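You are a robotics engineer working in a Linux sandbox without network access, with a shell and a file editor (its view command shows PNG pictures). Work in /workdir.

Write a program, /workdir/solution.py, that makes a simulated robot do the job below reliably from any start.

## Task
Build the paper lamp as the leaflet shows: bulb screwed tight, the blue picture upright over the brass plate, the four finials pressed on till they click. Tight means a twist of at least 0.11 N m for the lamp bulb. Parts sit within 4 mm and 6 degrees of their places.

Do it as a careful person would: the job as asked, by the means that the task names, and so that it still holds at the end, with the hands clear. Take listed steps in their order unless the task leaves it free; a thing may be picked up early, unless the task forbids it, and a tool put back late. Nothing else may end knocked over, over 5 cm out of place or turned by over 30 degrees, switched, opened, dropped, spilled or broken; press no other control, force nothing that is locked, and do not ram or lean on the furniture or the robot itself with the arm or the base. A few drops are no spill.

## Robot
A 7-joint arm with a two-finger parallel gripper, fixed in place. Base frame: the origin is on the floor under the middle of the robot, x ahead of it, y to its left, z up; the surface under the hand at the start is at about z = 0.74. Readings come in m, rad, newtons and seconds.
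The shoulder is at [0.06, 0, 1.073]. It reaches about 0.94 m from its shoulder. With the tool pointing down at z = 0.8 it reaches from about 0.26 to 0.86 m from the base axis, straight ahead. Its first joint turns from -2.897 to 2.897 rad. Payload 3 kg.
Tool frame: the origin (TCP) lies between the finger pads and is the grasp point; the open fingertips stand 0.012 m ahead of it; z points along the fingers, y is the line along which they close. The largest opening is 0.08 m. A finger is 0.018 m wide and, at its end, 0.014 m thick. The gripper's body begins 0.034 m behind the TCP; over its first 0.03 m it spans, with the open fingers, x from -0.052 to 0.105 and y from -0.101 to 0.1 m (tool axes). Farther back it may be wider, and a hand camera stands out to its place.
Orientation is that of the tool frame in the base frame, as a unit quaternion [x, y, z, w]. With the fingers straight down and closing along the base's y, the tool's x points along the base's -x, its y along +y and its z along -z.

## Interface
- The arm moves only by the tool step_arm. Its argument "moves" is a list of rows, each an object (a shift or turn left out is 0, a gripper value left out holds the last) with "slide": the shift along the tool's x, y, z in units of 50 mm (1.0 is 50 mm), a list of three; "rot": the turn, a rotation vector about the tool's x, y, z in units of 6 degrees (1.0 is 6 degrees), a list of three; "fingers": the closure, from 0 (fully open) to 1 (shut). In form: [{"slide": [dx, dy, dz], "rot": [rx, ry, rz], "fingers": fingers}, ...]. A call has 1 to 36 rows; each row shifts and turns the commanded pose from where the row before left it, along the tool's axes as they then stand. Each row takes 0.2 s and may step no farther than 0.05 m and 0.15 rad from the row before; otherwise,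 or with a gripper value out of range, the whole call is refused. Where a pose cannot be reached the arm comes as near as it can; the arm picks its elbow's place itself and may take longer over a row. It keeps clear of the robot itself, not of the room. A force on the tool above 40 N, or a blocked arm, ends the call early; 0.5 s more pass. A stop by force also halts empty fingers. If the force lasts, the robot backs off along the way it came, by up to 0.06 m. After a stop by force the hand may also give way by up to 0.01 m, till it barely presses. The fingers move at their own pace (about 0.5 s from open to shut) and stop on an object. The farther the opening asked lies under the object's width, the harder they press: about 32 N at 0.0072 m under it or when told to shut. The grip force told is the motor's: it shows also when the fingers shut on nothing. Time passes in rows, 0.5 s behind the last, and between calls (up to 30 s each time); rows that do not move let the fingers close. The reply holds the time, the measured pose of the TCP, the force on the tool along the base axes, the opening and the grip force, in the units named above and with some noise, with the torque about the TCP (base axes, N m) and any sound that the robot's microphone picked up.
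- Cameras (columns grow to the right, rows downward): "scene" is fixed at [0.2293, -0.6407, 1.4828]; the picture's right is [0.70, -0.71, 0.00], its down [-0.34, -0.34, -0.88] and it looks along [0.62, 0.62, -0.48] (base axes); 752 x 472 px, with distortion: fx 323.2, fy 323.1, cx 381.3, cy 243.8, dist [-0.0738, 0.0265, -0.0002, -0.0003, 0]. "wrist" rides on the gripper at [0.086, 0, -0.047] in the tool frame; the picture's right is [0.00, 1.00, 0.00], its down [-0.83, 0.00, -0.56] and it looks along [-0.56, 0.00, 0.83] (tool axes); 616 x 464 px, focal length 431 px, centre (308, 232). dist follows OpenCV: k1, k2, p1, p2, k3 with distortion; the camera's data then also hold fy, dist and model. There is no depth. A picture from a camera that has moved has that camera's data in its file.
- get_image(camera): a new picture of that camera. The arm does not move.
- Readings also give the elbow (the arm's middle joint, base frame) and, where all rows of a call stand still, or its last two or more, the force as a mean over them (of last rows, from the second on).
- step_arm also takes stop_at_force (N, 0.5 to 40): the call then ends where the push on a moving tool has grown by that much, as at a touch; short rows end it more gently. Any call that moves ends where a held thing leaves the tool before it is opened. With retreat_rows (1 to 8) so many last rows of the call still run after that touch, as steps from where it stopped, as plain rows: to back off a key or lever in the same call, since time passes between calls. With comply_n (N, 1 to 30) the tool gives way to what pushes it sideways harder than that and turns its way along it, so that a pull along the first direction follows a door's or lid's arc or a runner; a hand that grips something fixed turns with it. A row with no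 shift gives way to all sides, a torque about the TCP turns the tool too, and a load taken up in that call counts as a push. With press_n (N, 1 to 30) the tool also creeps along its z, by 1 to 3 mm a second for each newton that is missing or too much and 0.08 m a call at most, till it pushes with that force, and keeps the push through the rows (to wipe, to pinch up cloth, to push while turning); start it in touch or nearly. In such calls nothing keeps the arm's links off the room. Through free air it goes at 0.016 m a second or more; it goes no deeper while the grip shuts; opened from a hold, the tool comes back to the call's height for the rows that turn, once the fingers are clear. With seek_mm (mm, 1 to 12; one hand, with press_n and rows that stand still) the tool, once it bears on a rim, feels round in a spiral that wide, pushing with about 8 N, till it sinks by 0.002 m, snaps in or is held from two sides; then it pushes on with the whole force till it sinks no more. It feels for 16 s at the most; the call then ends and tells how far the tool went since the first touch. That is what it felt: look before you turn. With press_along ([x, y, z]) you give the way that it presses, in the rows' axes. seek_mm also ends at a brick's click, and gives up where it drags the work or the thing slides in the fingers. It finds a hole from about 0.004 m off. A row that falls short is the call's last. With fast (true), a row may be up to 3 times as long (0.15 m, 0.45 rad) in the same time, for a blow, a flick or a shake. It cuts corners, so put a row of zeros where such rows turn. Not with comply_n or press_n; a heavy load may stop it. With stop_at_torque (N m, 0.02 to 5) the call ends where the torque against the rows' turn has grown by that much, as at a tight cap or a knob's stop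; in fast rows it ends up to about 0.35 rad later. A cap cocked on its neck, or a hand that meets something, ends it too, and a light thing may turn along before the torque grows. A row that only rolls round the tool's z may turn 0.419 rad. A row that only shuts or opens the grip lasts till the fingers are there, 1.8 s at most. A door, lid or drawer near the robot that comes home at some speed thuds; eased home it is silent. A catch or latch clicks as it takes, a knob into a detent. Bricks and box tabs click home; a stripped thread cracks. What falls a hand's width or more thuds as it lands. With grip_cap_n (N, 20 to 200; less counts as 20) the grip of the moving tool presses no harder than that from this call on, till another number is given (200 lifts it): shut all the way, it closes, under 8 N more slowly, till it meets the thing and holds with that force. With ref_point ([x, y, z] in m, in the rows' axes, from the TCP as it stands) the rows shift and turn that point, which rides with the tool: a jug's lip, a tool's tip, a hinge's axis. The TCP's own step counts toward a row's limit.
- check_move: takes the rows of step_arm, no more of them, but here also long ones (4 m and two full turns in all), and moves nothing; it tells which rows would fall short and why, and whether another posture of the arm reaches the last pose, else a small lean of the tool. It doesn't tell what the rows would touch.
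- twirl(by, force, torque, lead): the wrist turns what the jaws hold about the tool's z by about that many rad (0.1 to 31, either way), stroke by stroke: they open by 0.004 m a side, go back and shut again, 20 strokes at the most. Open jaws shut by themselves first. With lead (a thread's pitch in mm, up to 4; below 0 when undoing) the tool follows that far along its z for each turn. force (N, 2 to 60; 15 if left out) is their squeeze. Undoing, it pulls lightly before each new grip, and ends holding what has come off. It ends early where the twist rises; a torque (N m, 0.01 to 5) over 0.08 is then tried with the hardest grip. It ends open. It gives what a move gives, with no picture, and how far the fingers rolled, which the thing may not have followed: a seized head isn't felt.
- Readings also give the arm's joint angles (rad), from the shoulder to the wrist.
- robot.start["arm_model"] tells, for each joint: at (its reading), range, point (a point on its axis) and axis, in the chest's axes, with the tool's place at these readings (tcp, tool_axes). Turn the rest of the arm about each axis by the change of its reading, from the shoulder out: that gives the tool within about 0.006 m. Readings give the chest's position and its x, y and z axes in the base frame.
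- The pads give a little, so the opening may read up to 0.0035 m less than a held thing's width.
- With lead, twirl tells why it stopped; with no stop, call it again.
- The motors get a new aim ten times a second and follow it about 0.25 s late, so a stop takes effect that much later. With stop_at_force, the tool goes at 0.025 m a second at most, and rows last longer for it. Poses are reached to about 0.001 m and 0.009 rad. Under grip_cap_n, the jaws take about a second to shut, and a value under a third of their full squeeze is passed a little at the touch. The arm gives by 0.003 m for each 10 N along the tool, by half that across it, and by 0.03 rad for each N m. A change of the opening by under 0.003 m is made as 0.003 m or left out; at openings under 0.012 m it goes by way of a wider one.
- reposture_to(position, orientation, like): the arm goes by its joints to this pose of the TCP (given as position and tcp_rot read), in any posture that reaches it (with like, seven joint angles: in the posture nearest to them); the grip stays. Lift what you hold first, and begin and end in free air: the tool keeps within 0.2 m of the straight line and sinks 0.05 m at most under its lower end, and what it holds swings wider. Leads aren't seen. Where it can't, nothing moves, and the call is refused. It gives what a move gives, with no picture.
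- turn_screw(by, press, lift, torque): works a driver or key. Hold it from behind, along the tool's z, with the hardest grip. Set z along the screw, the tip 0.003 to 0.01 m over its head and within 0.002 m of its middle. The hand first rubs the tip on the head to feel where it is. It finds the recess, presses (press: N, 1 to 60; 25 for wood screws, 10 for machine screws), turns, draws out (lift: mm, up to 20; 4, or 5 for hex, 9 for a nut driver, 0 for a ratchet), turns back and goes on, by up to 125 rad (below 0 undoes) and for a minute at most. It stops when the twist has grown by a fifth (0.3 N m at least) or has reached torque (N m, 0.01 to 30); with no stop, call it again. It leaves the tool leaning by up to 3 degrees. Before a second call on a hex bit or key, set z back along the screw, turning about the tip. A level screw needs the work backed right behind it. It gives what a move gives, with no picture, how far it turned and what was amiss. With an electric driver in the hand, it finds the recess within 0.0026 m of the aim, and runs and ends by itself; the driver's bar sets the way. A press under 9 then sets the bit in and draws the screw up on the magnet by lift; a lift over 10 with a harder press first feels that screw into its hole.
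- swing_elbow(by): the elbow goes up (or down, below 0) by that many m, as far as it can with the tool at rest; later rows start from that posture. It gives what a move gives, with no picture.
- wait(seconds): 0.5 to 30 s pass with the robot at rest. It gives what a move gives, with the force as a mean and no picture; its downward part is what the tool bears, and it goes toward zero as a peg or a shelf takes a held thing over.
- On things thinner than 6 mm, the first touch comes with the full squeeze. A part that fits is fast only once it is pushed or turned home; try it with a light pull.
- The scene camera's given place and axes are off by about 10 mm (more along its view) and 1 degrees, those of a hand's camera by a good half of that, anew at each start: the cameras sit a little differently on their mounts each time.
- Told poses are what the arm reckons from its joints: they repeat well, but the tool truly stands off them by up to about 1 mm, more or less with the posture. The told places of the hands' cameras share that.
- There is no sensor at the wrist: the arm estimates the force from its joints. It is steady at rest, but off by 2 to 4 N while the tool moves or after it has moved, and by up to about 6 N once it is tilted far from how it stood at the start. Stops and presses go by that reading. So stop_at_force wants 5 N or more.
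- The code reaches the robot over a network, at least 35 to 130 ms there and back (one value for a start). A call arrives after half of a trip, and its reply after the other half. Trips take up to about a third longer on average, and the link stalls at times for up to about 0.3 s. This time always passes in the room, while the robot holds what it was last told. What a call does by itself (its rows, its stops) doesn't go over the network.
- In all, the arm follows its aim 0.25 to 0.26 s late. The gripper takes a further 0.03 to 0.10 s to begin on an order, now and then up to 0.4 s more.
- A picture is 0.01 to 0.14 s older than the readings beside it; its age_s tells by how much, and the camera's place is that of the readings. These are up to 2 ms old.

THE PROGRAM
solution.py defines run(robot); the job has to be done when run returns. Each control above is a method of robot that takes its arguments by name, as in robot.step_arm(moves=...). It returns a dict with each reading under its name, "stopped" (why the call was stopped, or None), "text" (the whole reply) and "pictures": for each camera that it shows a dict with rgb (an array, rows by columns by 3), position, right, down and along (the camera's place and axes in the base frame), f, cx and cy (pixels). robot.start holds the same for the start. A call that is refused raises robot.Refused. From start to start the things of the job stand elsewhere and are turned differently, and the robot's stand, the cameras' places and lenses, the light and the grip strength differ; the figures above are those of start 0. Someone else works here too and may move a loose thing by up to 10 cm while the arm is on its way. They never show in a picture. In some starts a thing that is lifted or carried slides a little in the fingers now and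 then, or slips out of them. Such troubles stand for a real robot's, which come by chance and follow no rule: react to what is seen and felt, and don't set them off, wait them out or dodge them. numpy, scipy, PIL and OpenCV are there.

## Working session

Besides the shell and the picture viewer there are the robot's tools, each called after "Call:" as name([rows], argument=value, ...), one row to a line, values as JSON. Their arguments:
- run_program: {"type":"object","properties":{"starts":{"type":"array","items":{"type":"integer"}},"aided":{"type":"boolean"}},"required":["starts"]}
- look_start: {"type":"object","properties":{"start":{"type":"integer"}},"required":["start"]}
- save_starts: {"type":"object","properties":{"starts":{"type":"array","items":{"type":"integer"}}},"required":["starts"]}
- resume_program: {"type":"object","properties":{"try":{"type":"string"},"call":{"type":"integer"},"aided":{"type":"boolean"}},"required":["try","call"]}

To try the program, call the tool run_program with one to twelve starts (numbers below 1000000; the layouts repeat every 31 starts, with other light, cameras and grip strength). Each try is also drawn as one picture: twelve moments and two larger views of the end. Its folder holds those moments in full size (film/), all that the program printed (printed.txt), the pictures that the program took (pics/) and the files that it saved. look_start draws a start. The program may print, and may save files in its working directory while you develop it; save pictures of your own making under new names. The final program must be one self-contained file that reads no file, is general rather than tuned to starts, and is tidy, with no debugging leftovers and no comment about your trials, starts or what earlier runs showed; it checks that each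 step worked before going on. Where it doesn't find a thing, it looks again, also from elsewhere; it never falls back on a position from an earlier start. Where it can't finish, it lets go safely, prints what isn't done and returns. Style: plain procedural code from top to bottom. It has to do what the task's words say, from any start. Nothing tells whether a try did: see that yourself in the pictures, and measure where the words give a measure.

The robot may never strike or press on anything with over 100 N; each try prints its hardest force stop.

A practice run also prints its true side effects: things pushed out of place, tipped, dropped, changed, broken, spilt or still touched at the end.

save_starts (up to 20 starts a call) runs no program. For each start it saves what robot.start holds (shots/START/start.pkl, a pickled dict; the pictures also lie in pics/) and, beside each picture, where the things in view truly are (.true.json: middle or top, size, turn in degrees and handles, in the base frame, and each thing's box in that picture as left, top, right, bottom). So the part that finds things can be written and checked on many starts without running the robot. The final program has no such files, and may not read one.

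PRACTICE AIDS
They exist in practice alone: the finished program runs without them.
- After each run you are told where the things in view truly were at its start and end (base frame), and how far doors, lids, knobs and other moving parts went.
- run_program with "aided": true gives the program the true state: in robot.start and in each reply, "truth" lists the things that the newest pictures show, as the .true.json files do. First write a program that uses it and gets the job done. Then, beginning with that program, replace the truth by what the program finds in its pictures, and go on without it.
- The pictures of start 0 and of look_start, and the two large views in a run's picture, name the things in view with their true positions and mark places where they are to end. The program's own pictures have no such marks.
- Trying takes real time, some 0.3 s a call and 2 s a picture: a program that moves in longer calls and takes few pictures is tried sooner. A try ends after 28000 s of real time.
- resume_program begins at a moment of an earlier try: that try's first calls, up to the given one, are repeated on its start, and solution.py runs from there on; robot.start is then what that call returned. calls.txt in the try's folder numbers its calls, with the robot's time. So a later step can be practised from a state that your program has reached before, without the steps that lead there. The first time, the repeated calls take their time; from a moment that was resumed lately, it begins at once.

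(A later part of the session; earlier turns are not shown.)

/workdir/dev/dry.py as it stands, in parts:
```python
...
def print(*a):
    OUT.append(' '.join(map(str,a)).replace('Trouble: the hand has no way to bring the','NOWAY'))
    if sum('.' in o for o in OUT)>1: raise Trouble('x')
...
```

```bash
cd /workdir; cat src/60_job.py
```

```text
# ---------------------------------------------------------------- making room

def spread_out(places, costs, spacing, count):
    """The cheapest of some places, no two of them closer than spacing."""
    chosen = []
    while len(chosen) < count and np.isfinite(costs).any():
        chosen.append(places[costs.argmin()])
        costs = np.where(np.linalg.norm(places - chosen[-1], axis=1) < spacing, np.inf, costs)
    return chosen


def loose_small():
    return [name for name in ("bulb", *FINIALS) if name in WORLD and name not in BUILT]


def foresee(site):
    """Puts a stand-in for the finished lamp at a site, or (None) takes it away. Returns the things that it replaces."""
    WORLD.pop("lamp", None)
    if site is None:
        return ()
    WORLD["lamp"] = site @ shift(-Z * 0.033)
    return "base", "frame", "bulb", *POSTS, *PANELS


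def awkwardness(name, site=None):
    """The cost of the best grip on a lying thing: as things stand, or beside the finished lamp at a site."""
    skip = (name, *foresee(site))
    costs = [rate_takes(WORLD[name] @ grips, width, skip)[1].min() for grips, width in shifting_grips(name)]
    foresee(None)
    return min(cost + 0.4 * rank for rank, cost in enumerate(costs))


def lamp_site():
    """The pose nearest to the base's at which the arm reaches all round the lamp, and past it to the finials."""
    base = WORLD["base"]
    centres = np.vstack([base[:3, 3], STATE["ground"] + Z * base[2, 3]])
    slab = centres[:, None] + np.mgrid[-0.08:0.081:0.02, -0.08:0.081:0.02, -0.025:0].reshape(3, -1).T @ base[:3, :3].T
    radius, moved = np.linalg.norm(centres[:, :2], axis=1), np.linalg.norm(centres - centres[0], axis=1)
    lacks = [radius - 0.73, 0.5 - radius, 0.225 - np.linalg.norm(centres - WORLD["frame"][:3, 3], axis=1),
             0.135 - distances(centres + Z * 0.1, POSTS + PANELS), 0.21 - distances(centres + Z * 0.18, ["leaflet"]),
             centres[:, 0].min() + 0.04 * (moved > 0) - centres[:, 0]]
    blocked = (moved > 0) & (distances(slab, ["post rack", "panel rack", "block", "frame"]).min(1) < 0.012)
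    crowded = sum(distances(slab, [name]).min(1) < 0.012 for name in loose_small())
    costs = 10 * np.maximum(lacks, 0).sum(0) + moved + (moved > 0) * (0.02 + 0.05 * crowded) + blocked
    sites = [pose_of(base[:3, :3], centre) for centre in spread_out(centres, np.where(costs < costs.min() + 0.35, costs, np.inf), 0.035, 20)]
    hemmed_in = [name for name in at_hand(FINIALS) if np.isinf(awkwardness(name))]
    return next((site for site in sites if all(np.isfinite(awkwardness(name, site)) for name in hemmed_in)), sites[0])


def better_places(name, wanted, site):
    """Poses for a lying thing in the most open places, and the cost of taking it there by one of the wanted grips."""
    kind, skip = kind_of(name), (name, *foresee(site))
    others = [other for other in WORLD if other not in (name, "table")]
    places = STATE["ground"] + Z * (TABLE + GRIPS[kind][1] / 2)
    free, radius = distances(places, others), np.linalg.norm(places[:, :2], axis=1)
    hand, forearm = places + Z * 0.08, places * (0.8, 0.8, 1) + Z * 0.25
    lacks = [2 * (0.06 - free), 0.12 - distances(hand, others), 0.1 - distances(forearm, others), 0.4 - radius, radius - 0.68]
    places = spread_out(places, np.where(free > 0.02 + GRIPS[kind][1], np.maximum(lacks, 0).sum(0), np.inf), 0.08, 5)
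    goals = np.array([goal @ RESTS[kind][3] for place in places for goal in spun(upright(*place[:2], TABLE, 0), 12)])
    costs = np.min([rate_takes(goals @ grip, open_width(name), skip)[1] for grip in wanted], 0)
    foresee(None)
    room = gaps(*boxes_of(SHAPES[kind], goals), (name, "table")).min(1)
    return goals, np.where(room > 0.005, np.minimum(costs, 5), np.inf)


def drag_bulb(width=0.048):
    """Draws the bulb over the table by the fingertips, the hand turning about its globe, to where a sure grip has room."""
    def dragged(x, y, yaw, pitch):
        return middle @ upright(x, y, 0, yaw) @ turn(tool[:3, 1] * pitch) @ invert(middle)

    pose, middle, grips = WORLD["bulb"], shift(middle_of("bulb")[:3, 3]), tip_grips(width)
    joints, costs = rate_takes(pose @ grips, width, ["bulb"])
    if np.isinf(costs.min()):
        raise Trouble("the hand cannot get at the bulb")
    grip, before, tool = grips[costs.argmin()], joints[costs.argmin(), 0], pose @ grips[costs.argmin()]
    drags = DICE.uniform(-1, 1, (4000, 4)) * (0.08, 0.08, 0.7, 0.6)
    ends = np.array([dragged(*drag[:3], 0) @ pose for drag in drags])
    paths = [[dragged(*drag * part) @ tool for part in (0.15, 0.4, 0.7, 1)] for drag in drags]
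    costs = rate_paths([[*path, path[-1] @ shift(-Z * 0.06)] for path in paths], width, ["bulb"])[1]
    costs[gaps(*boxes_of(SHAPES["bulb"], ends), ["bulb", "table"]).min(1) < 0.005] = np.inf
    costs += 20 * np.linalg.norm(ends[:, :2, 3], axis=1)
    nearest = costs.argsort()[:12]
    for index in nearest:
        WORLD["bulb"] = ends[index]
        costs[index] += min(awkwardness("bulb"), 4)
    WORLD["bulb"], best = pose, nearest[costs[nearest].argmin()]
    if np.isinf(costs[best]):
        raise Trouble("the hand has no room to drag the bulb")
    take("bulb", grip, width, before, anyhow=True, lift=0)
    slide(STATE["aim"] @ invert(tool) @ paths[best][-1], 0.006, stop_at_force=12)
    let_go(ends[best])
    expect("bulb", [look()], 0.012)


def shift_aside(name, wanted, site=None):
    """Lays a thing where the hand can take it by a wanted grip, now or beside the lamp at a site. Tells whether it could."""
    if name == "bulb" and np.isinf(awkwardness(name)):
        drag_bulb()
    goals, costs = better_places(name, wanted, site)
    for grips, width in shifting_grips(name):
        grips = np.array(grips)[np.argsort(rate_takes(WORLD[name] @ grips, width, [name])[1])[:8]]
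        cost, grip, joints, index = best_transfer(name, grips, width, goals, 0, costs)
        if np.isfinite(cost):
            take(name, grip, width, joints, anyhow=True)
            put_down(goals[index])
            return True
    return False


def clear_site(site):
    """Moves the small things that are where the base is to go, or that the hand could not get at beside the lamp."""
    for name in loose_small():
        covered = apart(site, WORLD["base"]) > 0.004 and np.abs(apply(invert(site), middle_of(name)[:3, 3])[:2]).max() < 0.115
        if covered or name != "bulb" and awkwardness(name, site) > 1.8:
            shift_aside(name, sorted(grips_for(name), key=lambda grip: (WORLD[name] @ grip)[2, 2])[:6], site)


def make_room():
    site = lamp_site()
    clear_site(site)
    if apart(site, WORLD["base"]) > 0.004:
        cost, grip, joints, _ = best_transfer("base", grips_for("base"), open_width("base"), [site], 0)
        if np.isinf(cost):
            raise Trouble("the hand cannot get at the base")
        take("base", grip, open_width("base"), joints)
        put_down(site)
        clear_site(WORLD["base"])


# ---------------------------------------------------------------- building

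def at_hand(names):
    names = [name for name in names if name in WORLD and name not in BUILT]
    if not names:
        raise Trouble("a part is not to be seen")
    return names


def fetch(names, seats):
    """Takes the handiest of some parts for the handiest of some seats, and returns that seat; None if there is no way."""
    goals = [WORLD["base"] @ seat for seat in seats]
    plans = [(*best_transfer(name, grips_for(name), open_width(name), goals, DEPTHS[kind_of(name)]), name) for name in at_hand(names)]
    cost, grip, joints, index, name = min(plans, key=lambda plan: plan[0])
    if np.isfinite(cost):
        take(name, grip, open_width(name), joints)
        if name in PANELS and STATE["attempt"] < 2:
            check_hold()
        return seats[index]


def seat_cost(name, grip, seats):
    return rate_puts([WORLD["base"] @ seat @ grip for seat in seats], open_width(name), DEPTHS[kind_of(name)], [name])[1].min()


def lay_ready(names, seats):
    """Lays one of some lying things so that it can be taken by a grip that serves a seat. Tells whether it could."""
    for name in lying(names):
        rest = RESTS[kind_of(name)][3]
        wanted = [grip for grip in grips_for(name) if (rest @ grip)[2, 2] < -0.6 and np.isfinite(seat_cost(name, grip, seats))]
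        if wanted and shift_aside(name, wanted):
            return True
    return False


def fetch_anyhow(names, seats):
    """Like fetch; but where no grip serves as things lie, one of them is first laid ready."""
    seat = fetch(names, seats)
    return fetch(names, seats) if seat is None and lay_ready(names, seats) else seat


def mount(names, seats):
    seat = fetch_anyhow(names, seats)
    if seat is None:
        raise Trouble(f"the hand has no way to bring the {kind_of(names[0])} to its seat")
    put_in(seat)


def mount_bulb():
    """The empty base is first set where the whole lamp can be built."""
    make_room()
    mount(["bulb"], spun(shift(Z * 0.01), 18))


def stand_up(name):
    """Stands a fallen post in its rack again, if the hand can get at it."""
    slot = invert(WORLD["base"]) @ WORLD["post rack"] @ shift(Y * SLOTS[POSTS.index(name)])
    seat = fetch_anyhow([name], spun(slot, 4))
    if seat is not None:
        HOMES[name] = WORLD["base"] @ seat
        put_back()


def mount_post(seat):
    """Only a post that stands in the rack, with its grooves known, goes into the base."""
    fallen = lying(POSTS)
    for name in fallen:
        stand_up(name)
    standing = at_hand([name for name in POSTS if name not in lying(POSTS)])
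    if fallen or STATE["attempt"]:
        find_grooves(standing)
    mount(standing, [seat])


def mount_finial(seats, other_seats):
    """A finial lies, so the hand comes to its peg from the side; where it cannot, it changes its grip on another peg."""
    for count in range(3):
        parked = [name for name in at_hand(FINIALS) if not on_table(name, WORLD[name])]
        if count == 0 and STATE["attempt"] in (2, 4) and not parked:      # trouble that comes back may pass with a new lie
            lay_ready(FINIALS, seats + other_seats)
        seat = fetch(parked or FINIALS, seats)
        if seat is not None:
            return put_in(seat)
        seat = fetch(FINIALS, other_seats) if other_seats and not parked else None
        if seat is not None:
            park(seat)
        elif not lay_ready(FINIALS, seats + other_seats):
            break
    raise Trouble("the hand has no way to bring the finial to its peg")


def tighten_bulb():
    def above(yaw):
        return from_above(apply(WORLD["bulb"], Z * 0.047), yaw)

    yaws = np.arange(12) * 30 * DEG
    index, joints = best_path([take_path(above(yaw)) for yaw in yaws], 0, open_width("bulb"), ["bulb"])
    fingers(open_width("bulb"))
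    travel(take_path(above(yaws[index]))[0], joints[0])
    expect("base", [look()])
    start = above(yaws[index])
    slide(start, 0.005, stop_at_force=10)
    for _ in range(4):
        tight = STATE["tight"] = "rose to the torque" in call("twirl", by=25, force=15, torque=0.2, lead=3)["text"]
        if tight:
            break
    STATE["aim"] = measured()
    sunk = start[2, 3] - measured()[2, 3]
    BUILT["bulb"] = shift(Z * 0.001) if tight else shift(-Z * sunk) @ BUILT["bulb"]
    WORLD.update(with_parts("base", WORLD["base"]))
    fingers(0.06)
    nudge(Z * 0.07)
    if not tight:
        raise Trouble("the bulb does not get tight")


def far_first(seats):
    return sorted(seats, key=lambda seat: -np.linalg.norm((WORLD["base"] @ seat)[:2, 3]))


def spun(seat, count):
    return [seat @ turn(Z * 2 * np.pi * index / count) for index in range(count)]


def recover():
    """Puts back what the hand holds, and looks for the loose things again."""
    if STATE["load"]:
        put_back()
    if "picture" in STATE:
        look_again()


def persist(step, *arguments):
    """Does a step; after trouble it recovers and tries again."""
    for attempt in range(6):
        STATE["attempt"] = attempt
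        try:
            if attempt:
                recover()
            return step(*arguments)
        except Trouble as trouble:
            print(f"Trouble: {trouble}.")
    raise Trouble("the trouble does not pass")


def stand_clear():
    """Puts back what the hand holds, or else sets it on whatever is below, and raises the hand."""
    with suppress(Trouble):
        if STATE["load"]:
            put_back()
    with suppress(Trouble):
        if STATE["load"]:
            nudge(-Z * 0.5, 0.005, stop_at_force=6)
            let_go(measured() @ STATE["load"][1])
    with suppress(Trouble):
        nudge(Z * 0.05, stop_at_force=10)


def build():
    persist(take_stock)
    persist(mount_bulb)
    persist(tighten_bulb)
    corners = [turn(Z * side * QUARTER) @ shift((-0.06, -0.06, 0)) for side in range(4)]
    sides = [turn(Z * side * QUARTER) @ shift((0, -0.06, 0)) for side in range(4)]
    for seat in far_first(corners):
        persist(mount_post, seat)
    lattices = [name for name in PANELS if name != STATE["picture"]]
    for seat in far_first(sides[1:]):
        persist(mount, lattices, [seat])
    persist(mount, [STATE["picture"]], sides[:1])
    persist(mount, ["frame"], spun(shift(Z * 0.16), 2))
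    sideways = [from_above(Z * 0.013, 0, pitch) for pitch in (QUARTER, -QUARTER)]
    pegs = sorted((spun(shift(Z * 0.172) @ corner, 16) for corner in far_first(corners)),
                  key=lambda seats: -min(seat_cost("finial", grip, seats) for grip in sideways))
    for index, seats in enumerate(pegs):
        persist(mount_finial, seats, sum(pegs[index + 1:], []))


def run(robot):
    STATE.update(robot=robot, reply=robot.start, load=None, clicks=0, tight=False, attempt=0)
    STATE["aim"] = measured()
    load_arm(robot.start)
    CAMERA.update(mount=invert(measured()) @ camera_pose(robot.start["pictures"]["wrist"]), error=np.eye(4))
    WORLD["table"] = shift(Z * TABLE)
    try:
        build()
        missing = inspect(["frame", *FINIALS])
    except Trouble:
        stand_clear()
        missing = [name for name in PARTS if name not in BUILT]
    undone = [f"the {name.replace(':', ' ')} is not in place" for name in missing] + ["the bulb is not tight"] * (not STATE["tight"])
    print(f"Not done: {'; '.join(undone)}." if undone else "The lamp is built.")
```

```bash
cd /workdir; cat dev/lg.sh; cat dev/log.py; cat runs/045_start2/printed.txt; diff <(cat src/*.py) solution.py | head -100
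```

```text
# lg.sh RUNDIR FROM TO [all]: compact log
f=$(ls -d /workdir/runs/*_start$1 | tail -1)/log.txt
awk -v a=$2 -v b=$3 '$1>=a && $1<=b' $f | if [ -n "$4" ]; then cat; else grep -v "picture$" | grep -v "step  \[\|repo  \["; fi | sed "s/stopped in row \([0-9]*\): the force on the tool changed.*/STOP\1/; s/'stop_at_force'/saf/; s/est-true/e-t/; s/tilt est/tilt/; s/  */ /g" | cut -c1-170


# ---- dev logging (appended after src)
import pickle, time, builtins, json
np.set_printoptions(precision=2, suppress=True, linewidth=220)
_LOG=open('log.txt','w')
def L(*a):
    builtins.print('%6.1f'%STATE['reply']['clock'],*a,file=_LOG); _LOG.flush()
def print(*a):
    L('PRINT',*a); builtins.print('%.0f'%STATE['reply']['clock'],*a)
_STD=('clock','position','tcp_rot','contact_force','ft_torque','grip_width','grasp_force','joint angles','elbow','chest position','chest axes','mean force',"joints allow a turn about the tool's z of")
_N=[0]; _TR={}
_KIND={'paper lamp base':'base','lamp post':'post','white lattice panel':'panel','blue picture panel':'panel','lamp top frame':'frame','lamp bulb':'bulb','brass finial':'finial'}
_MID={'base':-0.006,'post':0.0835,'panel':0.079,'frame':0.029,'bulb':0.033,'finial':0.016}
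def _truth(r):
    T=r.get('truth') or []
    return T['things'] if isinstance(T,dict) else T
class _Robot:
    def __init__(s,r): s.r=r; s.start=r.start; s.Refused=r.Refused
    def __getattr__(s,k):
        def f(**a):
            _N[0]+=1; r=getattr(s.r,k)(**a)
            if k=='get_image':
                r['read']={k:v for k,v in STATE['reply'].items() if k not in('pictures',)}; r['state']=dict(WORLD=dict(WORLD),BUILT=dict(BUILT),CAMERA=dict(CAMERA),load=STATE['load'],HOMES=dict(HOMES),STATE={k:v for k,v in STATE.items() if k not in('robot','reply')})
                pickle.dump(r,open('v%03d.pkl'%_N[0],'wb')); _TR['now']=_truth(r); L('  #%d picture'%_N[0])
            elif k!='wait':
                x=[l[:75] for l in r['text'].split('\n') if l.split(':')[0] not in _STD and l.strip() and not l.startswith('truth')]
                o={q:v for q,v in a.items() if q not in('moves','position','orientation','like','press_along')}
                L('  #%d'%_N[0],k[:4],o or '',np.array(r['position'])*1000,'F',np.array(r['contact_force']).round(0),'g %.1f'%(r['grip_width']*1000),x or '')
            return r
        return f
def _vs(name,pose):
    k=kind_of(name); T=[t for t in _TR.get('now',[]) if _KIND.get(t['name'])==k]
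    if not T: return ''
    m=apply(pose,Z*_MID[k]); t=min(T,key=lambda t:np.linalg.norm(m-t['centre']))
    return 'est-true %s dyaw %.1f tilt est %.1f true %s'%((m-t['centre'])*1000,wrap(yaw_of(pose)-t['yaw']*DEG)/DEG,np.arccos(min(pose[2,2],1))/DEG,t['tilt'])
def _wrap(fn,before=None,after=None):
    f=globals()[fn]
    def g(*a,**k):
        if before: before(*a,**k)
        r=f(*a,**k)
        if after: after(r,*a,**k)
        return r
    globals()[fn]=g
_F=[]
_wrap('fit',after=lambda r,*a,**k:_F.append((round(float(r[1]),2),int(r[2]))))
_wrap('follow',after=lambda r,n,v,*a:L('follow',n,r,_F[-1:],_vs(n,WORLD[n]) if len(v)==1 else ''))
_wrap('search',before=lambda *a:_F.clear(),after=lambda r,n,v:L('search',n,r,sorted(_F)[::-1][:3],WORLD[n][:3,3]*1000 if r else ''))
def _cl0(v): _TR['held']=STATE['load'][1]; _F.clear()
def _cl1(r,v):
    d=STATE['load'][1]@invert(_TR['held']); L('load',STATE['load'][0],_F,'change',d[:3,3]*1000,Rotation.from_matrix(d[:3,:3]).as_rotvec()/DEG,_vs(STATE['load'][0],v['tool']@STATE['load'][1]))
_wrap('check_load',_cl0,_cl1)
_wrap('take',before=lambda n,g,w,j,**k:L('TAKE',n,'at',WORLD[n][:3,3]*1000,'lean %.0f'%(np.arccos(min(1,-(WORLD[n]@g)[2,2]))/DEG),'skew %.0f'%(np.arcsin(min(1,abs(g[2,1])))/DEG),'w %.0f'%(w*1000)))
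_wrap('lower',after=lambda r,*a:L('lower rest %.1f'%(r*1000)))
_wrap('enter',after=lambda r,g,*a:L('enter',r,'%.1f'%(height_over(g)*1000)))
_wrap('sits_right',after=lambda r,n,v,*a:L('sits',n,r,_F[-1]))
_wrap('put_down',before=lambda g:L('PUT DOWN',g[:3,3]*1000))
_wrap('turn_to_match',after=lambda r,n,s,p:L('match',n,np.array(s),r))
_wrap('lamp_site',after=lambda r:L('SITE',r[:3,3]*1000,'from',WORLD['base'][:3,3]*1000))
_wrap('take_stock',after=lambda r,*a:pickle.dump(dict(WORLD=dict(WORLD),ground=STATE['ground'],picture=STATE['picture'],start={k:v for k,v in STATE['robot'].start.items() if k!='pictures'},reply={k:v for k,v in STATE['reply'].items() if k!='pictures'},CAMERA=dict(CAMERA)),open('stock.pk','wb')))
_run=run
def run(robot):
    t=time.time(); _run(_Robot(robot)); L('real',time.time()-t)
207 DROP post:3 yaw 141
335 Trouble: the post is not where it should be.
460 Trouble: a part is not to be seen.
487 Trouble: a part is not to be seen.
509 Trouble: a part is not to be seen.
531 Trouble: a part is not to be seen.
555 Trouble: a part is not to be seen.
580 Trouble: a part is not to be seen.
583 Not done: the post 3 is not in place; the panel 0 is not in place; the panel 1 is not in place; the panel 2 is not in place; the panel 3 is not in place; the frame is not in place; the finial 0 is not in place; the finial 1 is not in place; the finial 2 is not in place; the finial 3 is not in place; the bulb is not tight.
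1659a1660,1739
> 
> 
> # ---- dev logging (appended after src)
> import pickle, time, builtins, json
> np.set_printoptions(precision=2, suppress=True, linewidth=220)
> _LOG=open('log.txt','w')
> def L(*a):
>     builtins.print('%6.1f'%STATE['reply']['clock'],*a,file=_LOG); _LOG.flush()
> def print(*a):
>     L('PRINT',*a); builtins.print('%.0f'%STATE['reply']['clock'],*a)
> _STD=('clock','position','tcp_rot','contact_force','ft_torque','grip_width','grasp_force','joint angles','elbow','chest position','chest axes','mean force',"joints allow a turn about the tool's z of")
> _N=[0]; _TR={}
> _KIND={'paper lamp base':'base','lamp post':'post','white lattice panel':'panel','blue picture panel':'panel','lamp top frame':'frame','lamp bulb':'bulb','brass finial':'finial'}
> _MID={'base':-0.006,'post':0.0835,'panel':0.079,'frame':0.029,'bulb':0.033,'finial':0.016}
> def _truth(r):
>     T=r.get('truth') or []
>     return T['things'] if isinstance(T,dict) else T
> class _Robot:
>     def __init__(s,r): s.r=r; s.start=r.start; s.Refused=r.Refused
>     def __getattr__(s,k):
>         def f(**a):
>             _N[0]+=1; r=getattr(s.r,k)(**a)
>             if k=='get_image':
>                 r['read']={k:v for k,v in STATE['reply'].items() if k not in('pictures',)}; r['state']=dict(WORLD=dict(WORLD),BUILT=dict(BUILT),CAMERA=dict(CAMERA),load=STATE['load'],HOMES=dict(HOMES),STATE={k:v for k,v in STATE.items() if k not in('robot','reply')})
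>                 pickle.dump(r,open('v%03d.pkl'%_N[0],'wb')); _TR['now']=_truth(r); L('  #%d picture'%_N[0])
>             elif k!='wait':
>                 x=[l[:75] for l in r['text'].split('\n') if l.split(':')[0] not in _STD and l.strip() and not l.startswith('truth')]
>                 o={q:v for q,v in a.items() if q not in('moves','position','orientation','like','press_along')}
>                 L('  #%d'%_N[0],k[:4],o or '',np.array(r['position'])*1000,'F',np.array(r['contact_force']).round(0),'g %.1f'%(r['grip_width']*1000),x or '')
>             return r
>         return f
> def _vs(name,pose):
>     k=kind_of(name); T=[t for t in _TR.get('now',[]) if _KIND.get(t['name'])==k]
>     if not T: return ''
>     m=apply(pose,Z*_MID[k]); t=min(T,key=lambda t:np.linalg.norm(m-t['centre']))
>     return 'est-true %s dyaw %.1f tilt est %.1f true %s'%((m-t['centre'])*1000,wrap(yaw_of(pose)-t['yaw']*DEG)/DEG,np.arccos(min(pose[2,2],1))/DEG,t['tilt'])
> def _wrap(fn,before=None,after=None):
>     f=globals()[fn]
>     def g(*a,**k):
>         if before: before(*a,**k)
>         r=f(*a,**k)
>         if after: after(r,*a,**k)
>         return r
>     globals()[fn]=g
> _F=[]
> _wrap('fit',after=lambda r,*a,**k:_F.append((round(float(r[1]),2),int(r[2]))))
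> _wrap('follow',after=lambda r,n,v,*a:L('follow',n,r,_F[-1:],_vs(n,WORLD[n]) if len(v)==1 else ''))
> _wrap('search',before=lambda *a:_F.clear(),after=lambda r,n,v:L('search',n,r,sorted(_F)[::-1][:3],WORLD[n][:3,3]*1000 if r else ''))
> def _cl0(v): _TR['held']=STATE['load'][1]; _F.clear()
> def _cl1(r,v):
>     d=STATE['load'][1]@invert(_TR['held']); L('load',STATE['load'][0],_F,'change',d[:3,3]*1000,Rotation.from_matrix(d[:3,:3]).as_rotvec()/DEG,_vs(STATE['load'][0],v['tool']@STATE['load'][1]))
> _wrap('check_load',_cl0,_cl1)
> _wrap('take',before=lambda n,g,w,j,**k:L('TAKE',n,'at',WORLD[n][:3,3]*1000,'lean %.0f'%(np.arccos(min(1,-(WORLD[n]@g)[2,2]))/DEG),'skew %.0f'%(np.arcsin(min(1,abs(g[2,1])))/DEG),'w %.0f'%(w*1000)))
> _wrap('lower',after=lambda r,*a:L('lower rest %.1f'%(r*1000)))
> _wrap('enter',after=lambda r,g,*a:L('enter',r,'%.1f'%(height_over(g)*1000)))
> _wrap('sits_right',after=lambda r,n,v,*a:L('sits',n,r,_F[-1]))
> _wrap('put_down',before=lambda g:L('PUT DOWN',g[:3,3]*1000))
> _wrap('turn_to_match',after=lambda r,n,s,p:L('match',n,np.array(s),r))
> _wrap('lamp_site',after=lambda r:L('SITE',r[:3,3]*1000,'from',WORLD['base'][:3,3]*1000))
> _wrap('take_stock',after=lambda r,*a:pickle.dump(dict(WORLD=dict(WORLD),ground=STATE['ground'],picture=STATE['picture'],start={k:v for k,v in STATE['robot'].start.items() if k!='pictures'},reply={k:v for k,v in STATE['reply'].items() if k!='pictures'},CAMERA=dict(CAMERA)),open('stock.pk','wb')))
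> _run=run
> def run(robot):
>     t=time.time(); _run(_Robot(robot)); L('real',time.time()-t)
> 
> def build():
>     persist(take_stock); persist(mount_bulb)
>     corners=far_first([turn(Z*side*QUARTER)@shift((-0.06,-0.06,0)) for side in range(4)])
>     rng=np.random.default_rng(int(WORLD['base'][0,3]*1e6))
>     k=rng.integers(0,3)
>     for seat in corners[:k]: persist(mount_post,seat)
>     fetch(POSTS,[corners[k]]); name=STATE['load'][0]; home=HOMES[name]
>     for _ in range(300):
>         yaw=rng.uniform(0,2*np.pi); pose=upright(*home[:2,3],0.7775,yaw)@turn(Y*100*DEG)
>         if gaps(*boxes_of(SHAPES['post'],pose[None]),('table','post rack','frame')).min()>0.01 and np.cos(yaw)<0.3: break
>     print('DROP',name,'yaw %.0f'%(yaw/DEG))
>     goal=shift(home[:3,3]+heading(yaw)*0.013+Z*0.019)@turn(np.cross(Z,heading(yaw))*9*DEG)@pose_of(home[:3,:3],0)
>     slide(tool_for(goal),0.005); STATE['load']=None; fingers(0.06); nudge(Z*0.06); call('wait',seconds=2)
>     look_again()
>     for seat in corners[k:]: persist(mount_post,seat)
>     print('end',list(BUILT)); raise Trouble('x')
```

```bash
cd /workdir; ls runs/045_start2 | head -30; wc -l runs/045_start2/log.txt; grep -n -i -E "trouble|take|put_down|expect|shift_aside|stand_up|let_go" runs/045_start2/log.txt | head -80
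```

```text
calls.txt
film
film.png
log.txt
pics
printed.txt
solution.py
stock.pk
v004.pkl
v007.pkl
v010.pkl
v013.pkl
v016.pkl
v019.pkl
v022.pkl
v025.pkl
v028.pkl
v031.pkl
v034.pkl
v037.pkl
v040.pkl
v043.pkl
v046.pkl
v051.pkl
v064.pkl
v070.pkl
v083.pkl
v089.pkl
v099.pkl
v110.pkl
442 runs/045_start2/log.txt
51:  89.5 TAKE finial:0 at [ 643.86 -128.44  749.  ] lean 0 skew 0 w 34
72: 122.4 TAKE finial:1 at [833.12  36.7  749.  ] lean 0 skew 75 w 50
94: 153.6 TAKE bulb at [704.81 -53.04 746.83] lean 0 skew 0 w 56
126: 195.0 TAKE post:3 at [749.77 216.06 764.  ] lean 0 skew 0 w 36
163: 244.9 TAKE post:3 at [683.33 220.72 749.99] lean 15 skew 0 w 36
194: 290.0 TAKE post:1 at [749.76 316.25 763.98] lean 0 skew 0 w 36
223: 327.6 TAKE post:3 at [791.95 -66.59 750.  ] lean 0 skew 0 w 36
229: 334.9 PRINT Trouble: the post is not where it should be.
264: 377.0 TAKE post:2 at [749.92 266.21 763.97] lean 0 skew 0 w 36
301: 424.7 TAKE post:0 at [749.8  366.18 763.97] lean 0 skew 0 w 36
329: 460.2 PRINT Trouble: a part is not to be seen.
351: 486.6 PRINT Trouble: a part is not to be seen.
373: 508.9 PRINT Trouble: a part is not to be seen.
395: 531.3 PRINT Trouble: a part is not to be seen.
417: 555.1 PRINT Trouble: a part is not to be seen.
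439: 579.5 PRINT Trouble: a part is not to be seen.
```

```bash
cd /workdir; bash dev/lg.sh 2 205 380 | head -90
```

```text
 206.8 PRINT DROP post:3 yaw 141
 237.9 follow base True [(0.84, 2258)] 
 237.9 follow frame True [(0.92, 2539)] 
 237.9 follow finial:0 True [(1.0, 148)] 
 237.9 follow finial:1 True [(0.9, 227)] 
 237.9 follow finial:2 True [(0.88, 230)] 
 237.9 follow finial:3 True [(0.91, 140)] 
 244.9 sits post:3 False (0.09, 79)
 244.9 search post:3 True [(0.75, 1381), (0.56, 1044), (0.53, 187)] [683.33 220.72 749.99]
 244.9 TAKE post:3 at [683.33 220.72 749.99] lean 15 skew 0 w 36
 257.7 follow post:3 True [(0.55, 235)] e-t [-0.38 2.79 -0.46] dyaw 170.4 tilt 83.4 true 84
 258.7 #153 step {saf: 10} [682.5 231. 759. ] F [ 1. -1. 1.] g 35.7 
 263.1 PUT DOWN [791.78 -68. 750. ]
 271.7 #159 step {saf: 6} [783.4 -72.4 770.1] F [0. 0. 0.] g 19.6 
 273.5 #160 step {saf: 6} [782.9 -72.1 757.5] F [1. 0. 1.] g 19.6 ['STOP19
 277.8 lower rest -0.5
 281.5 follow post:3 True [(0.56, 239)] e-t [-0.83 -0.25 -0. ] dyaw 144.6 tilt 90.0 true 90
 285.1 follow post rack True [(0.98, 1559)] 
 290.0 follow post rack True [(0.97, 1597)] 
 290.0 follow post rack True [(0.97, 3133)] 
 290.0 match post:0 [-1. 0. 1. -2.] True
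 290.0 match post:1 [-2. 1. 0. -1.] True
 290.0 match post:2 [ 0. 1. 2. -1.] True
 290.0 TAKE post:1 at [749.76 316.25 763.98] lean 0 skew 0 w 36
 297.6 follow post:1 True [(1.0, 271)] e-t [0.27 1.34 0.48] dyaw 0.1 tilt 0.0 true 0
 298.7 #176 step {saf: 10} [750.6 316.6 915.6] F [ 0. -0. 1.] g 35.6 
 311.4 load post:1 [(0.93, 374), (0.93, 374)] change [-0. 0.13 0. ] [-0.07 -0. -0. ] e-t [ 0.97 0.48 -0.58] dyaw -0.4 tilt 0.3 true 0
 311.4 follow base True [(1.0, 640)] e-t [0.04 1.04 0.09] dyaw 0.4 tilt 0.0 true 0
 311.4 #184 step {saf: 8} [676.8 116.6 957.3] F [ 0. -0. 1.] g 19.8 
 315.1 #188 step {saf: 5} [677.2 115.6 929.3] F [ 0. -1. 0.] g 19.8 
 320.1 enter True 4.4
 320.1 #189 step {saf: 6} [677.2 115.5 925.8] F [-0. -0. 1.] g 19.8 ['STOP8
 322.1 lower rest 0.9
 327.6 follow base True [(0.99, 1003)] e-t [-0.2 1.26 0.09] dyaw 0.4 tilt 0.0 true 0
 327.6 sits post:1 True (0.97, 227)
 327.6 TAKE post:3 at [791.95 -66.59 750. ] lean 0 skew 0 w 36
 334.9 follow post:3 False [(0.0, 0)] e-t [-57.83 29.75 -0. ] dyaw 148.6 tilt 90.0 true 90
 334.9 PRINT Trouble: the post is not where it should be.
 361.1 follow base True [(0.82, 2343)] 
 361.1 follow frame True [(0.97, 2825)] 
 361.1 follow finial:0 True [(0.95, 115)] 
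 361.1 follow finial:1 True [(0.95, 141)] 
 361.1 follow finial:2 True [(0.92, 202)] 
 361.1 follow finial:3 True [(0.96, 115)] 
 368.3 search post:3 True [(0.93, 1492), (0.8, 1242)] [853.14 -99.9 747.95]
 372.1 follow post rack True [(0.98, 1206)] 
 377.0 follow post rack True [(0.96, 1215)] 
 377.0 follow post rack True [(0.97, 2418)] 
 377.0 match post:0 [-1. 0. 1. -2.] True
 377.0 match post:2 [ 0. 1. 2. -1.] True
 377.0 TAKE post:2 at [749.92 266.21 763.97] lean 0 skew 0 w 36
```

```bash
cd /workdir; cp -r src src_045; awk 'length>120 {print FILENAME":"FNR": "length}' src/*.py | wc -l;  awk 'length>125 {print FILENAME":"FNR": "length": "$0}' src/*.py
```

```text
54
src/00_head.py:145: 127: # The last two links as balls (centre, radius), from the middle of the wrist: y is the axis of joint 6, z that of joint 5 or 7.
src/00_head.py:148: 129: WRIST = np.array([(0, 0, 0, 50), (-44, 0, 0, 50), (-88, 0, -37, 47), (-88, 0, 0, 47), (-88, 0, 40, 47), (-88, 0, 80, 47)]) / 1000
src/20_move.py:84: 132:     asides = np.array([np.zeros(3)] + [size * heading(yaw) for size in (0.03, 0.07, 0.12, 0.18) for yaw in np.arange(8) * 45 * DEG])
src/20_move.py:85: 136:     lines = np.array([[shift((aside + Z * (height - pose[2, 3])) * part) @ pose for part in np.linspace(0, 1, 16)] for aside in asides])
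src/20_move.py:117: 127:     """Goes to a posture by the joints; in halves if the tool would stray from the straight line, or the robot finds no way."""
src/30_see.py:27: 127:             "white": ramp((blue - red) / total, 0, 0.06) * ramp(total, 1.5, 3), "blue": ramp((blue - red) / total, 0.04, 0.12)}
src/30_see.py:59: 128:     things = {name: pose for name, pose in {**WORLD, **load, **things}.items() if pose is not None and kind_of(name) in CREASES}
src/30_see.py:64: 126:     return np.concatenate([part[0] for part in parts]), np.concatenate([part[1] for part in parts]), np.array(colours), owners
src/30_see.py:137: 127:     ends = [(0.009, side * (view["opening"] / 2 + y), 0.0099, 0, -1) for side in (1, -1) for y in np.linspace(0.003, 0.007, 6)]
src/30_see.py:138: 131:     seams = [(0.009, side * (view["opening"] / 2 + 0.00935), z, side, 0) for side in (1, -1) for z in np.linspace(0.002, 0.006, 6)]
src/30_see.py:151: 139:     drop = np.where(contrasts.any(1)[:, None], (drops * unit(contrasts * weights)[:, None]).sum(2), np.linalg.norm(drops[..., :2], axis=2))
src/30_see.py:194: 135:         rows = np.vstack([edge_rows(view, outline(view, things), spread * 0.63 ** count, pivot @ shift(change[:3])) for view in views])
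src/40_stock.py:34: 129:         views += look_from([aimed(radius * heading(yaw) + (1.3 - drop) * Z, 1.06 * radius * heading(yaw) + TABLE * Z, yaw + roll)
src/40_stock.py:48: 131:         if share > 0.45 and length > 50 and gaps(*boxes_of(SHAPES[kind_of(name)], pose[None]), ("table", "unseen")).min() > -0.008:
src/40_stock.py:83: 127:     sides = [(yaw_of(base) + side * QUARTER, 56 * DEG) for side in range(4)] + [(np.arctan2(base[1, 3], base[0, 3]), 88 * DEG)]
src/40_stock.py:120: 132:         shares = np.array([colour_share(views, "sombre", "base", face, np.linspace(-0.025, 0.025, 20), np.linspace(-0.02, -0.01, 5))
src/40_stock.py:150: 138:         shares = np.nan_to_num([np.fmax(*(colour_share(views, "blue", name, face, np.linspace(-0.04, 0.04, 12), np.linspace(0.1, 0.14, 8))
src/50_handle.py:21: 127:                                                      (0.003, [45, 225, 135, 315]), (0.004, [90, 270, 0, 180])) for yaw in yaws]
src/50_handle.py:74: 131:         yield [clear_of_table(name, middle @ from_above(X * along, (skew + side) * DEG, pitch * DEG) @ turn(X * roll * DEG), width)
src/50_handle.py:79: 127:     """Grips on the bulb by the fingertips, which reach farthest: random ones, drawn ever closer round those with most room."""
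src/50_handle.py:105: 129:     return [shift(Z * (depth + HOVER)) @ tool, shift(Z * depth / 2) @ tool, tool, drawn_back(tool, 0.03), drawn_back(tool, 0.06)]
src/50_handle.py:173: 130:     fits = [fit([view], name, shift(way) @ pose, (play / 2, 0.0003, play, 0.002, 0.0005, 0.0005), 0.004, level) for way in slides]
src/50_handle.py:236: 127:         if nudge(Z * (floor - height_over(goal)), 0.001, stop_at_force=5) or height_over(goal) < depth - min(depth / 7, 0.006):
src/60_job.py:47: 141:     sites = [pose_of(base[:3, :3], centre) for centre in spread_out(centres, np.where(costs < costs.min() + 0.35, costs, np.inf), 0.035, 20)]
src/60_job.py:59: 126:     lacks = [2 * (0.06 - free), 0.12 - distances(hand, others), 0.1 - distances(forearm, others), 0.4 - radius, radius - 0.68]
src/60_job.py:115: 126:         covered = apart(site, WORLD["base"]) > 0.004 and np.abs(apply(invert(site), middle_of(name)[:3, 3])[:2]).max() < 0.115
src/60_job.py:144: 134:     plans = [(*best_transfer(name, grips_for(name), open_width(name), goals, DEPTHS[kind_of(name)]), name) for name in at_hand(names)]
src/60_job.py:154: 127:     return rate_puts([WORLD["base"] @ seat @ grip for seat in seats], open_width(name), DEPTHS[kind_of(name)], [name])[1].min()
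src/60_job.py:161: 127:         wanted = [grip for grip in grips_for(name) if (rest @ grip)[2, 2] < -0.6 and np.isfinite(seat_cost(name, grip, seats))]
src/60_job.py:322: 133:     undone = [f"the {name.replace(':', ' ')} is not in place" for name in missing] + ["the bulb is not tight"] * (not STATE["tight"])
```

```bash
cd /workdir; cat src/*.py > /tmp/final.py; python3 - <<'E'
import ast,re
s=open('/tmp/final.py').read()
t=ast.parse(s)
names=[]
for n in t.body:
    if isinstance(n,ast.FunctionDef): names.append(n.name)
    if isinstance(n,ast.Assign):
        for x in n.targets:
            for y in ast.walk(x):
                if isinstance(y,ast.Name): names.append(y.id)
for n in names:
    c=len(re.findall(r'\b'+n+r'\b',s))
    if c<2: print('unused',n)
import collections
print([n for n,c in collections.Counter(names).items() if c>1])
# unused locals
for f in ast.walk(t):
    if isinstance(f,ast.FunctionDef):
        st={y.id for y in ast.walk(f) if isinstance(y,ast.Name) and isinstance(y.ctx,ast.Store)}|{a.arg for a in f.args.args}
        ld={y.id for y in ast.walk(f) if isinstance(y,ast.Name) and isinstance(y.ctx,ast.Load)}
        u=st-ld-{'_'}
        if u: print(f.name,u)
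        sh=st&set(names)
        if sh: print('shadow',f.name,sh)
E
cat dev/ed.py; cat dev/dry.py | head -40
```

```text
unused run
[]
shadow finger_shape {'opening'}
shadow hand_gap {'opening'}
shadow rate_paths {'opening'}
shadow best_path {'opening'}
shadow first_hit {'enter'}
def sub(f,a,b):
    f='/workdir/'+f; s=open(f).read(); assert s.count(a)==1,(f,s.count(a),a); open(f,'w').write(s.replace(a,b))
def redef(f,name,new):
    import re
    f='/workdir/'+f; s=open(f).read(); m=re.search(r'^def %s\(.*?(?=\n\n\n|\Z)'%name,s,re.S|re.M); assert m,name
    open(f,'w').write(s[:m.start()]+new.strip('\n')+('\n' if m.end()==len(s) else '')+s[m.end():] if new else s[:m.start()]+s[m.end()+3:])
# kinematic dry run of the planner on the 31 layouts
exec(open('/workdir/dev/off.py').read())
import json,os,builtins
np.set_printoptions(precision=3)
class Rb:
    class Refused(Exception): pass
    def __init__(s,st): s.q=np.array(st['joint angles']); s.w=0.08; s.obj=0; s.P=forward(s.q[None])[0][0]; s.bad=0
    def r(s,text=''): return {'position':s.P[:3,3],'tcp_rot':Rotation.from_matrix(s.P[:3,:3]).as_quat(),'grip_width':s.w,'joint angles':s.q,'stopped':None,'text':text,'clock':0}
    def wait(s,**k): return s.r()
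    def twirl(s,**k): return s.r('rose to the torque')
    def reposture_to(s,position,orientation,like): s.q=np.array(like); s.P=pose_of(Rotation.from_quat(orientation).as_matrix(),position); return s.r()
    def step_arm(s,moves,**k):
        for m in moves:
            s.P=s.P@shift(np.array(m.get('slide',(0,0,0)))*0.05)@turn(np.array(m.get('rot',(0,0,0)))*6*DEG)
            if 'fingers' in m: s.w=max(0.08*(1-m['fingers']),s.obj if m['fingers']==1 else 0)
        q,e=inverse(s.P[None],s.q[None],15); s.q=q[0]
        if e[0]>0.002: OUT.append('IK!')
        return s.r('snap')
OUT=[]
def print(*a):
    OUT.append(' '.join(map(str,a)).replace('Trouble: the hand has no way to bring the','NOWAY'))
    if sum('.' in o for o in OUT)>1: raise Trouble('x')
look=lambda:{}; follow=lambda *a:True; check_load=lambda v:True; check_hold=lambda:None; look_again=lambda:None
def lower(goal): slide(tool_for(goal)); return 0
def enter(goal,depth,floor): slide(tool_for(goal)); return True
inspect=lambda n:[]
_take=take
def take(n,g,w,j,**k):
    STATE['robot'].obj=GRIPS[kind_of(n)][1]-0.001; OUT.append('%s%s/%.0f'%(n[0]+n[1]+n[-1],'w%.0f'%(w*1000) if abs(w-open_width(n))>0.001 else '',np.arccos(min(1,-(WORLD[n]@g)[2,2]))/DEG)); _take(n,g,w,j,**k)
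_pd=put_down
def put_down(g): OUT.append('->%.0f'%(apart(g,HOMES[STATE["load"][0]])*1000)); _pd(g)
_pk=park
def park(g): OUT.append('park'); _pk(g)
LEAF=json.load(open('/workdir/dev/leaf.json')) if os.path.exists('/workdir/dev/leaf.json') else {}
def layout(s):
    T={}
    for c in('scene','wrist'):
        for t in json.load(open(f'/workdir/shots/{s}/pics/000_{c}.true.json'))['things']: T[tuple(t['centre'])]=t
    T=list(T.values()); W={}; k=0
    for t in T:
```

```bash
cd /workdir; head -12 dev/off.py; tail -22 dev/dry.py; (time python3 dev/dry.py 2 5 9 > /tmp/dry_before.txt) 2>&1 | grep real; cat /tmp/dry_before.txt
```

```text
# offline harness: exec the sources, replay pickled pictures
import glob,pickle,time,sys
for f in sorted(glob.glob('/workdir/src/*.py')): exec(compile(open(f).read(),f,'exec'))
np.set_printoptions(precision=4, suppress=True, linewidth=200)
class Fake:
    def get_image(s,camera): return s.d
    def wait(s,seconds): return s.d['read']
FAKE=Fake()
_s=pickle.load(open('/workdir/shots/0/start.pkl','rb')); STATE['reply']=_s; MOUNT=invert(measured())@camera_pose(_s['pictures']['wrist']); load_arm(_s)
def lv(f,load=None):
    FAKE.d=pickle.load(open(f,'rb')); CAMERA.setdefault('mount',MOUNT); STATE.update(robot=FAKE,reply=FAKE.d['read'],load=load,width=0,clicks=0,attempt=0); v=look(); v['rgb']=FAKE.d['pictures']['wrist']['rgb']; return v
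def draw(v,things,sc=2,crop=None):
        if n=='lamp post' and abs(a)<0.1: x,y=c[0],c[1]-0.365
        if n=='brass finial': W['finial:%d'%k]=upright(*c,a)@turn(Y*QUARTER)@shift(-Z*0.016); k+=1
        if n=='lamp bulb': W['bulb']=upright(c[0],c[1],0.7555,LEAF.get('b%d'%s,(s*97)%360)*DEG)@turn(Y*75*DEG)@shift(-Z*0.033)
    W.update(with_parts('post rack',upright(x,y+0.29,0.764,0))); W.update(with_parts('panel rack',upright(x-0.06,y-0.27,0.768,-QUARTER))); W['block']=upright(x-0.22,y-0.15,0.764,0)
    far=max(p[0,3]+(0.1 if n=='base' else 0.03) for n,p in W.items() if abs(p[1,3]-y)<0.25)
    l=LEAF.get(str(s),(max(x+0.12,far+0.01),y,-90)); W['leaflet']=upright(l[0],l[1],0.74,l[2]*DEG)@turn(-X*27*DEG)
    return W
def dry(s,rng=None):
    st=pickle.load(open(f'/workdir/shots/{s}/start.pkl','rb')); load_arm(st); WORLD.clear(); BUILT.clear(); MISSES.clear(); STATE.clear(); OUT.clear()
    rb=Rb(st); STATE.update(robot=rb,reply=rb.r(),load=None,aim=rb.P,clicks=0,attempt=0,picture='panel:0'); CAMERA.update(mount=MOUNT,error=np.eye(4))
    WORLD["table"]=shift(Z*TABLE)
    f=f'/workdir/dev/stock/{s}.pk'
    if os.path.exists(f): d=pickle.load(open(f,'rb')); WORLD.update(d['WORLD']); STATE['picture']=d['picture']
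    else: WORLD.update(layout(s))
    if rng is not None: rng(s)
    STATE["ground"] = ground_covered()
    global take_stock; take_stock=lambda *a:None; t=time.time()
    try: build(); ok='ok'
    except Trouble: ok='FAILED'
    builtins.print(s,ok,'%.0fs'%(time.time()-t),' '.join(o for o in OUT if not(o[:2] in('po','pa','fr') and '/' in o and int(o.split('/')[1])<16))[:420],flush=True)
if __name__=='__main__':
    for s in map(int,sys.argv[1:]): dry(s)
real	1m54.134s
2 ok 38s fi0/0 ->140 fi1w50/0 ->448 bub/0 fi1/15 fi0/0 fi3/0 fi2w50/0 ->501 fi2/0
5 ok 37s fi0w50/0 ->183 fi1/0 ->432 bub/0 ->71 bub/0 fi1/0 park fi1/15 fi3/0 fi0/0 fi2/0
9 ok 38s fi1/0 ->385 bub/15 ->74 bub/0 fi1/15 fi2/0 fi0/30 ->307 fi0/0 fi3/15 ->102 fi3/0
```

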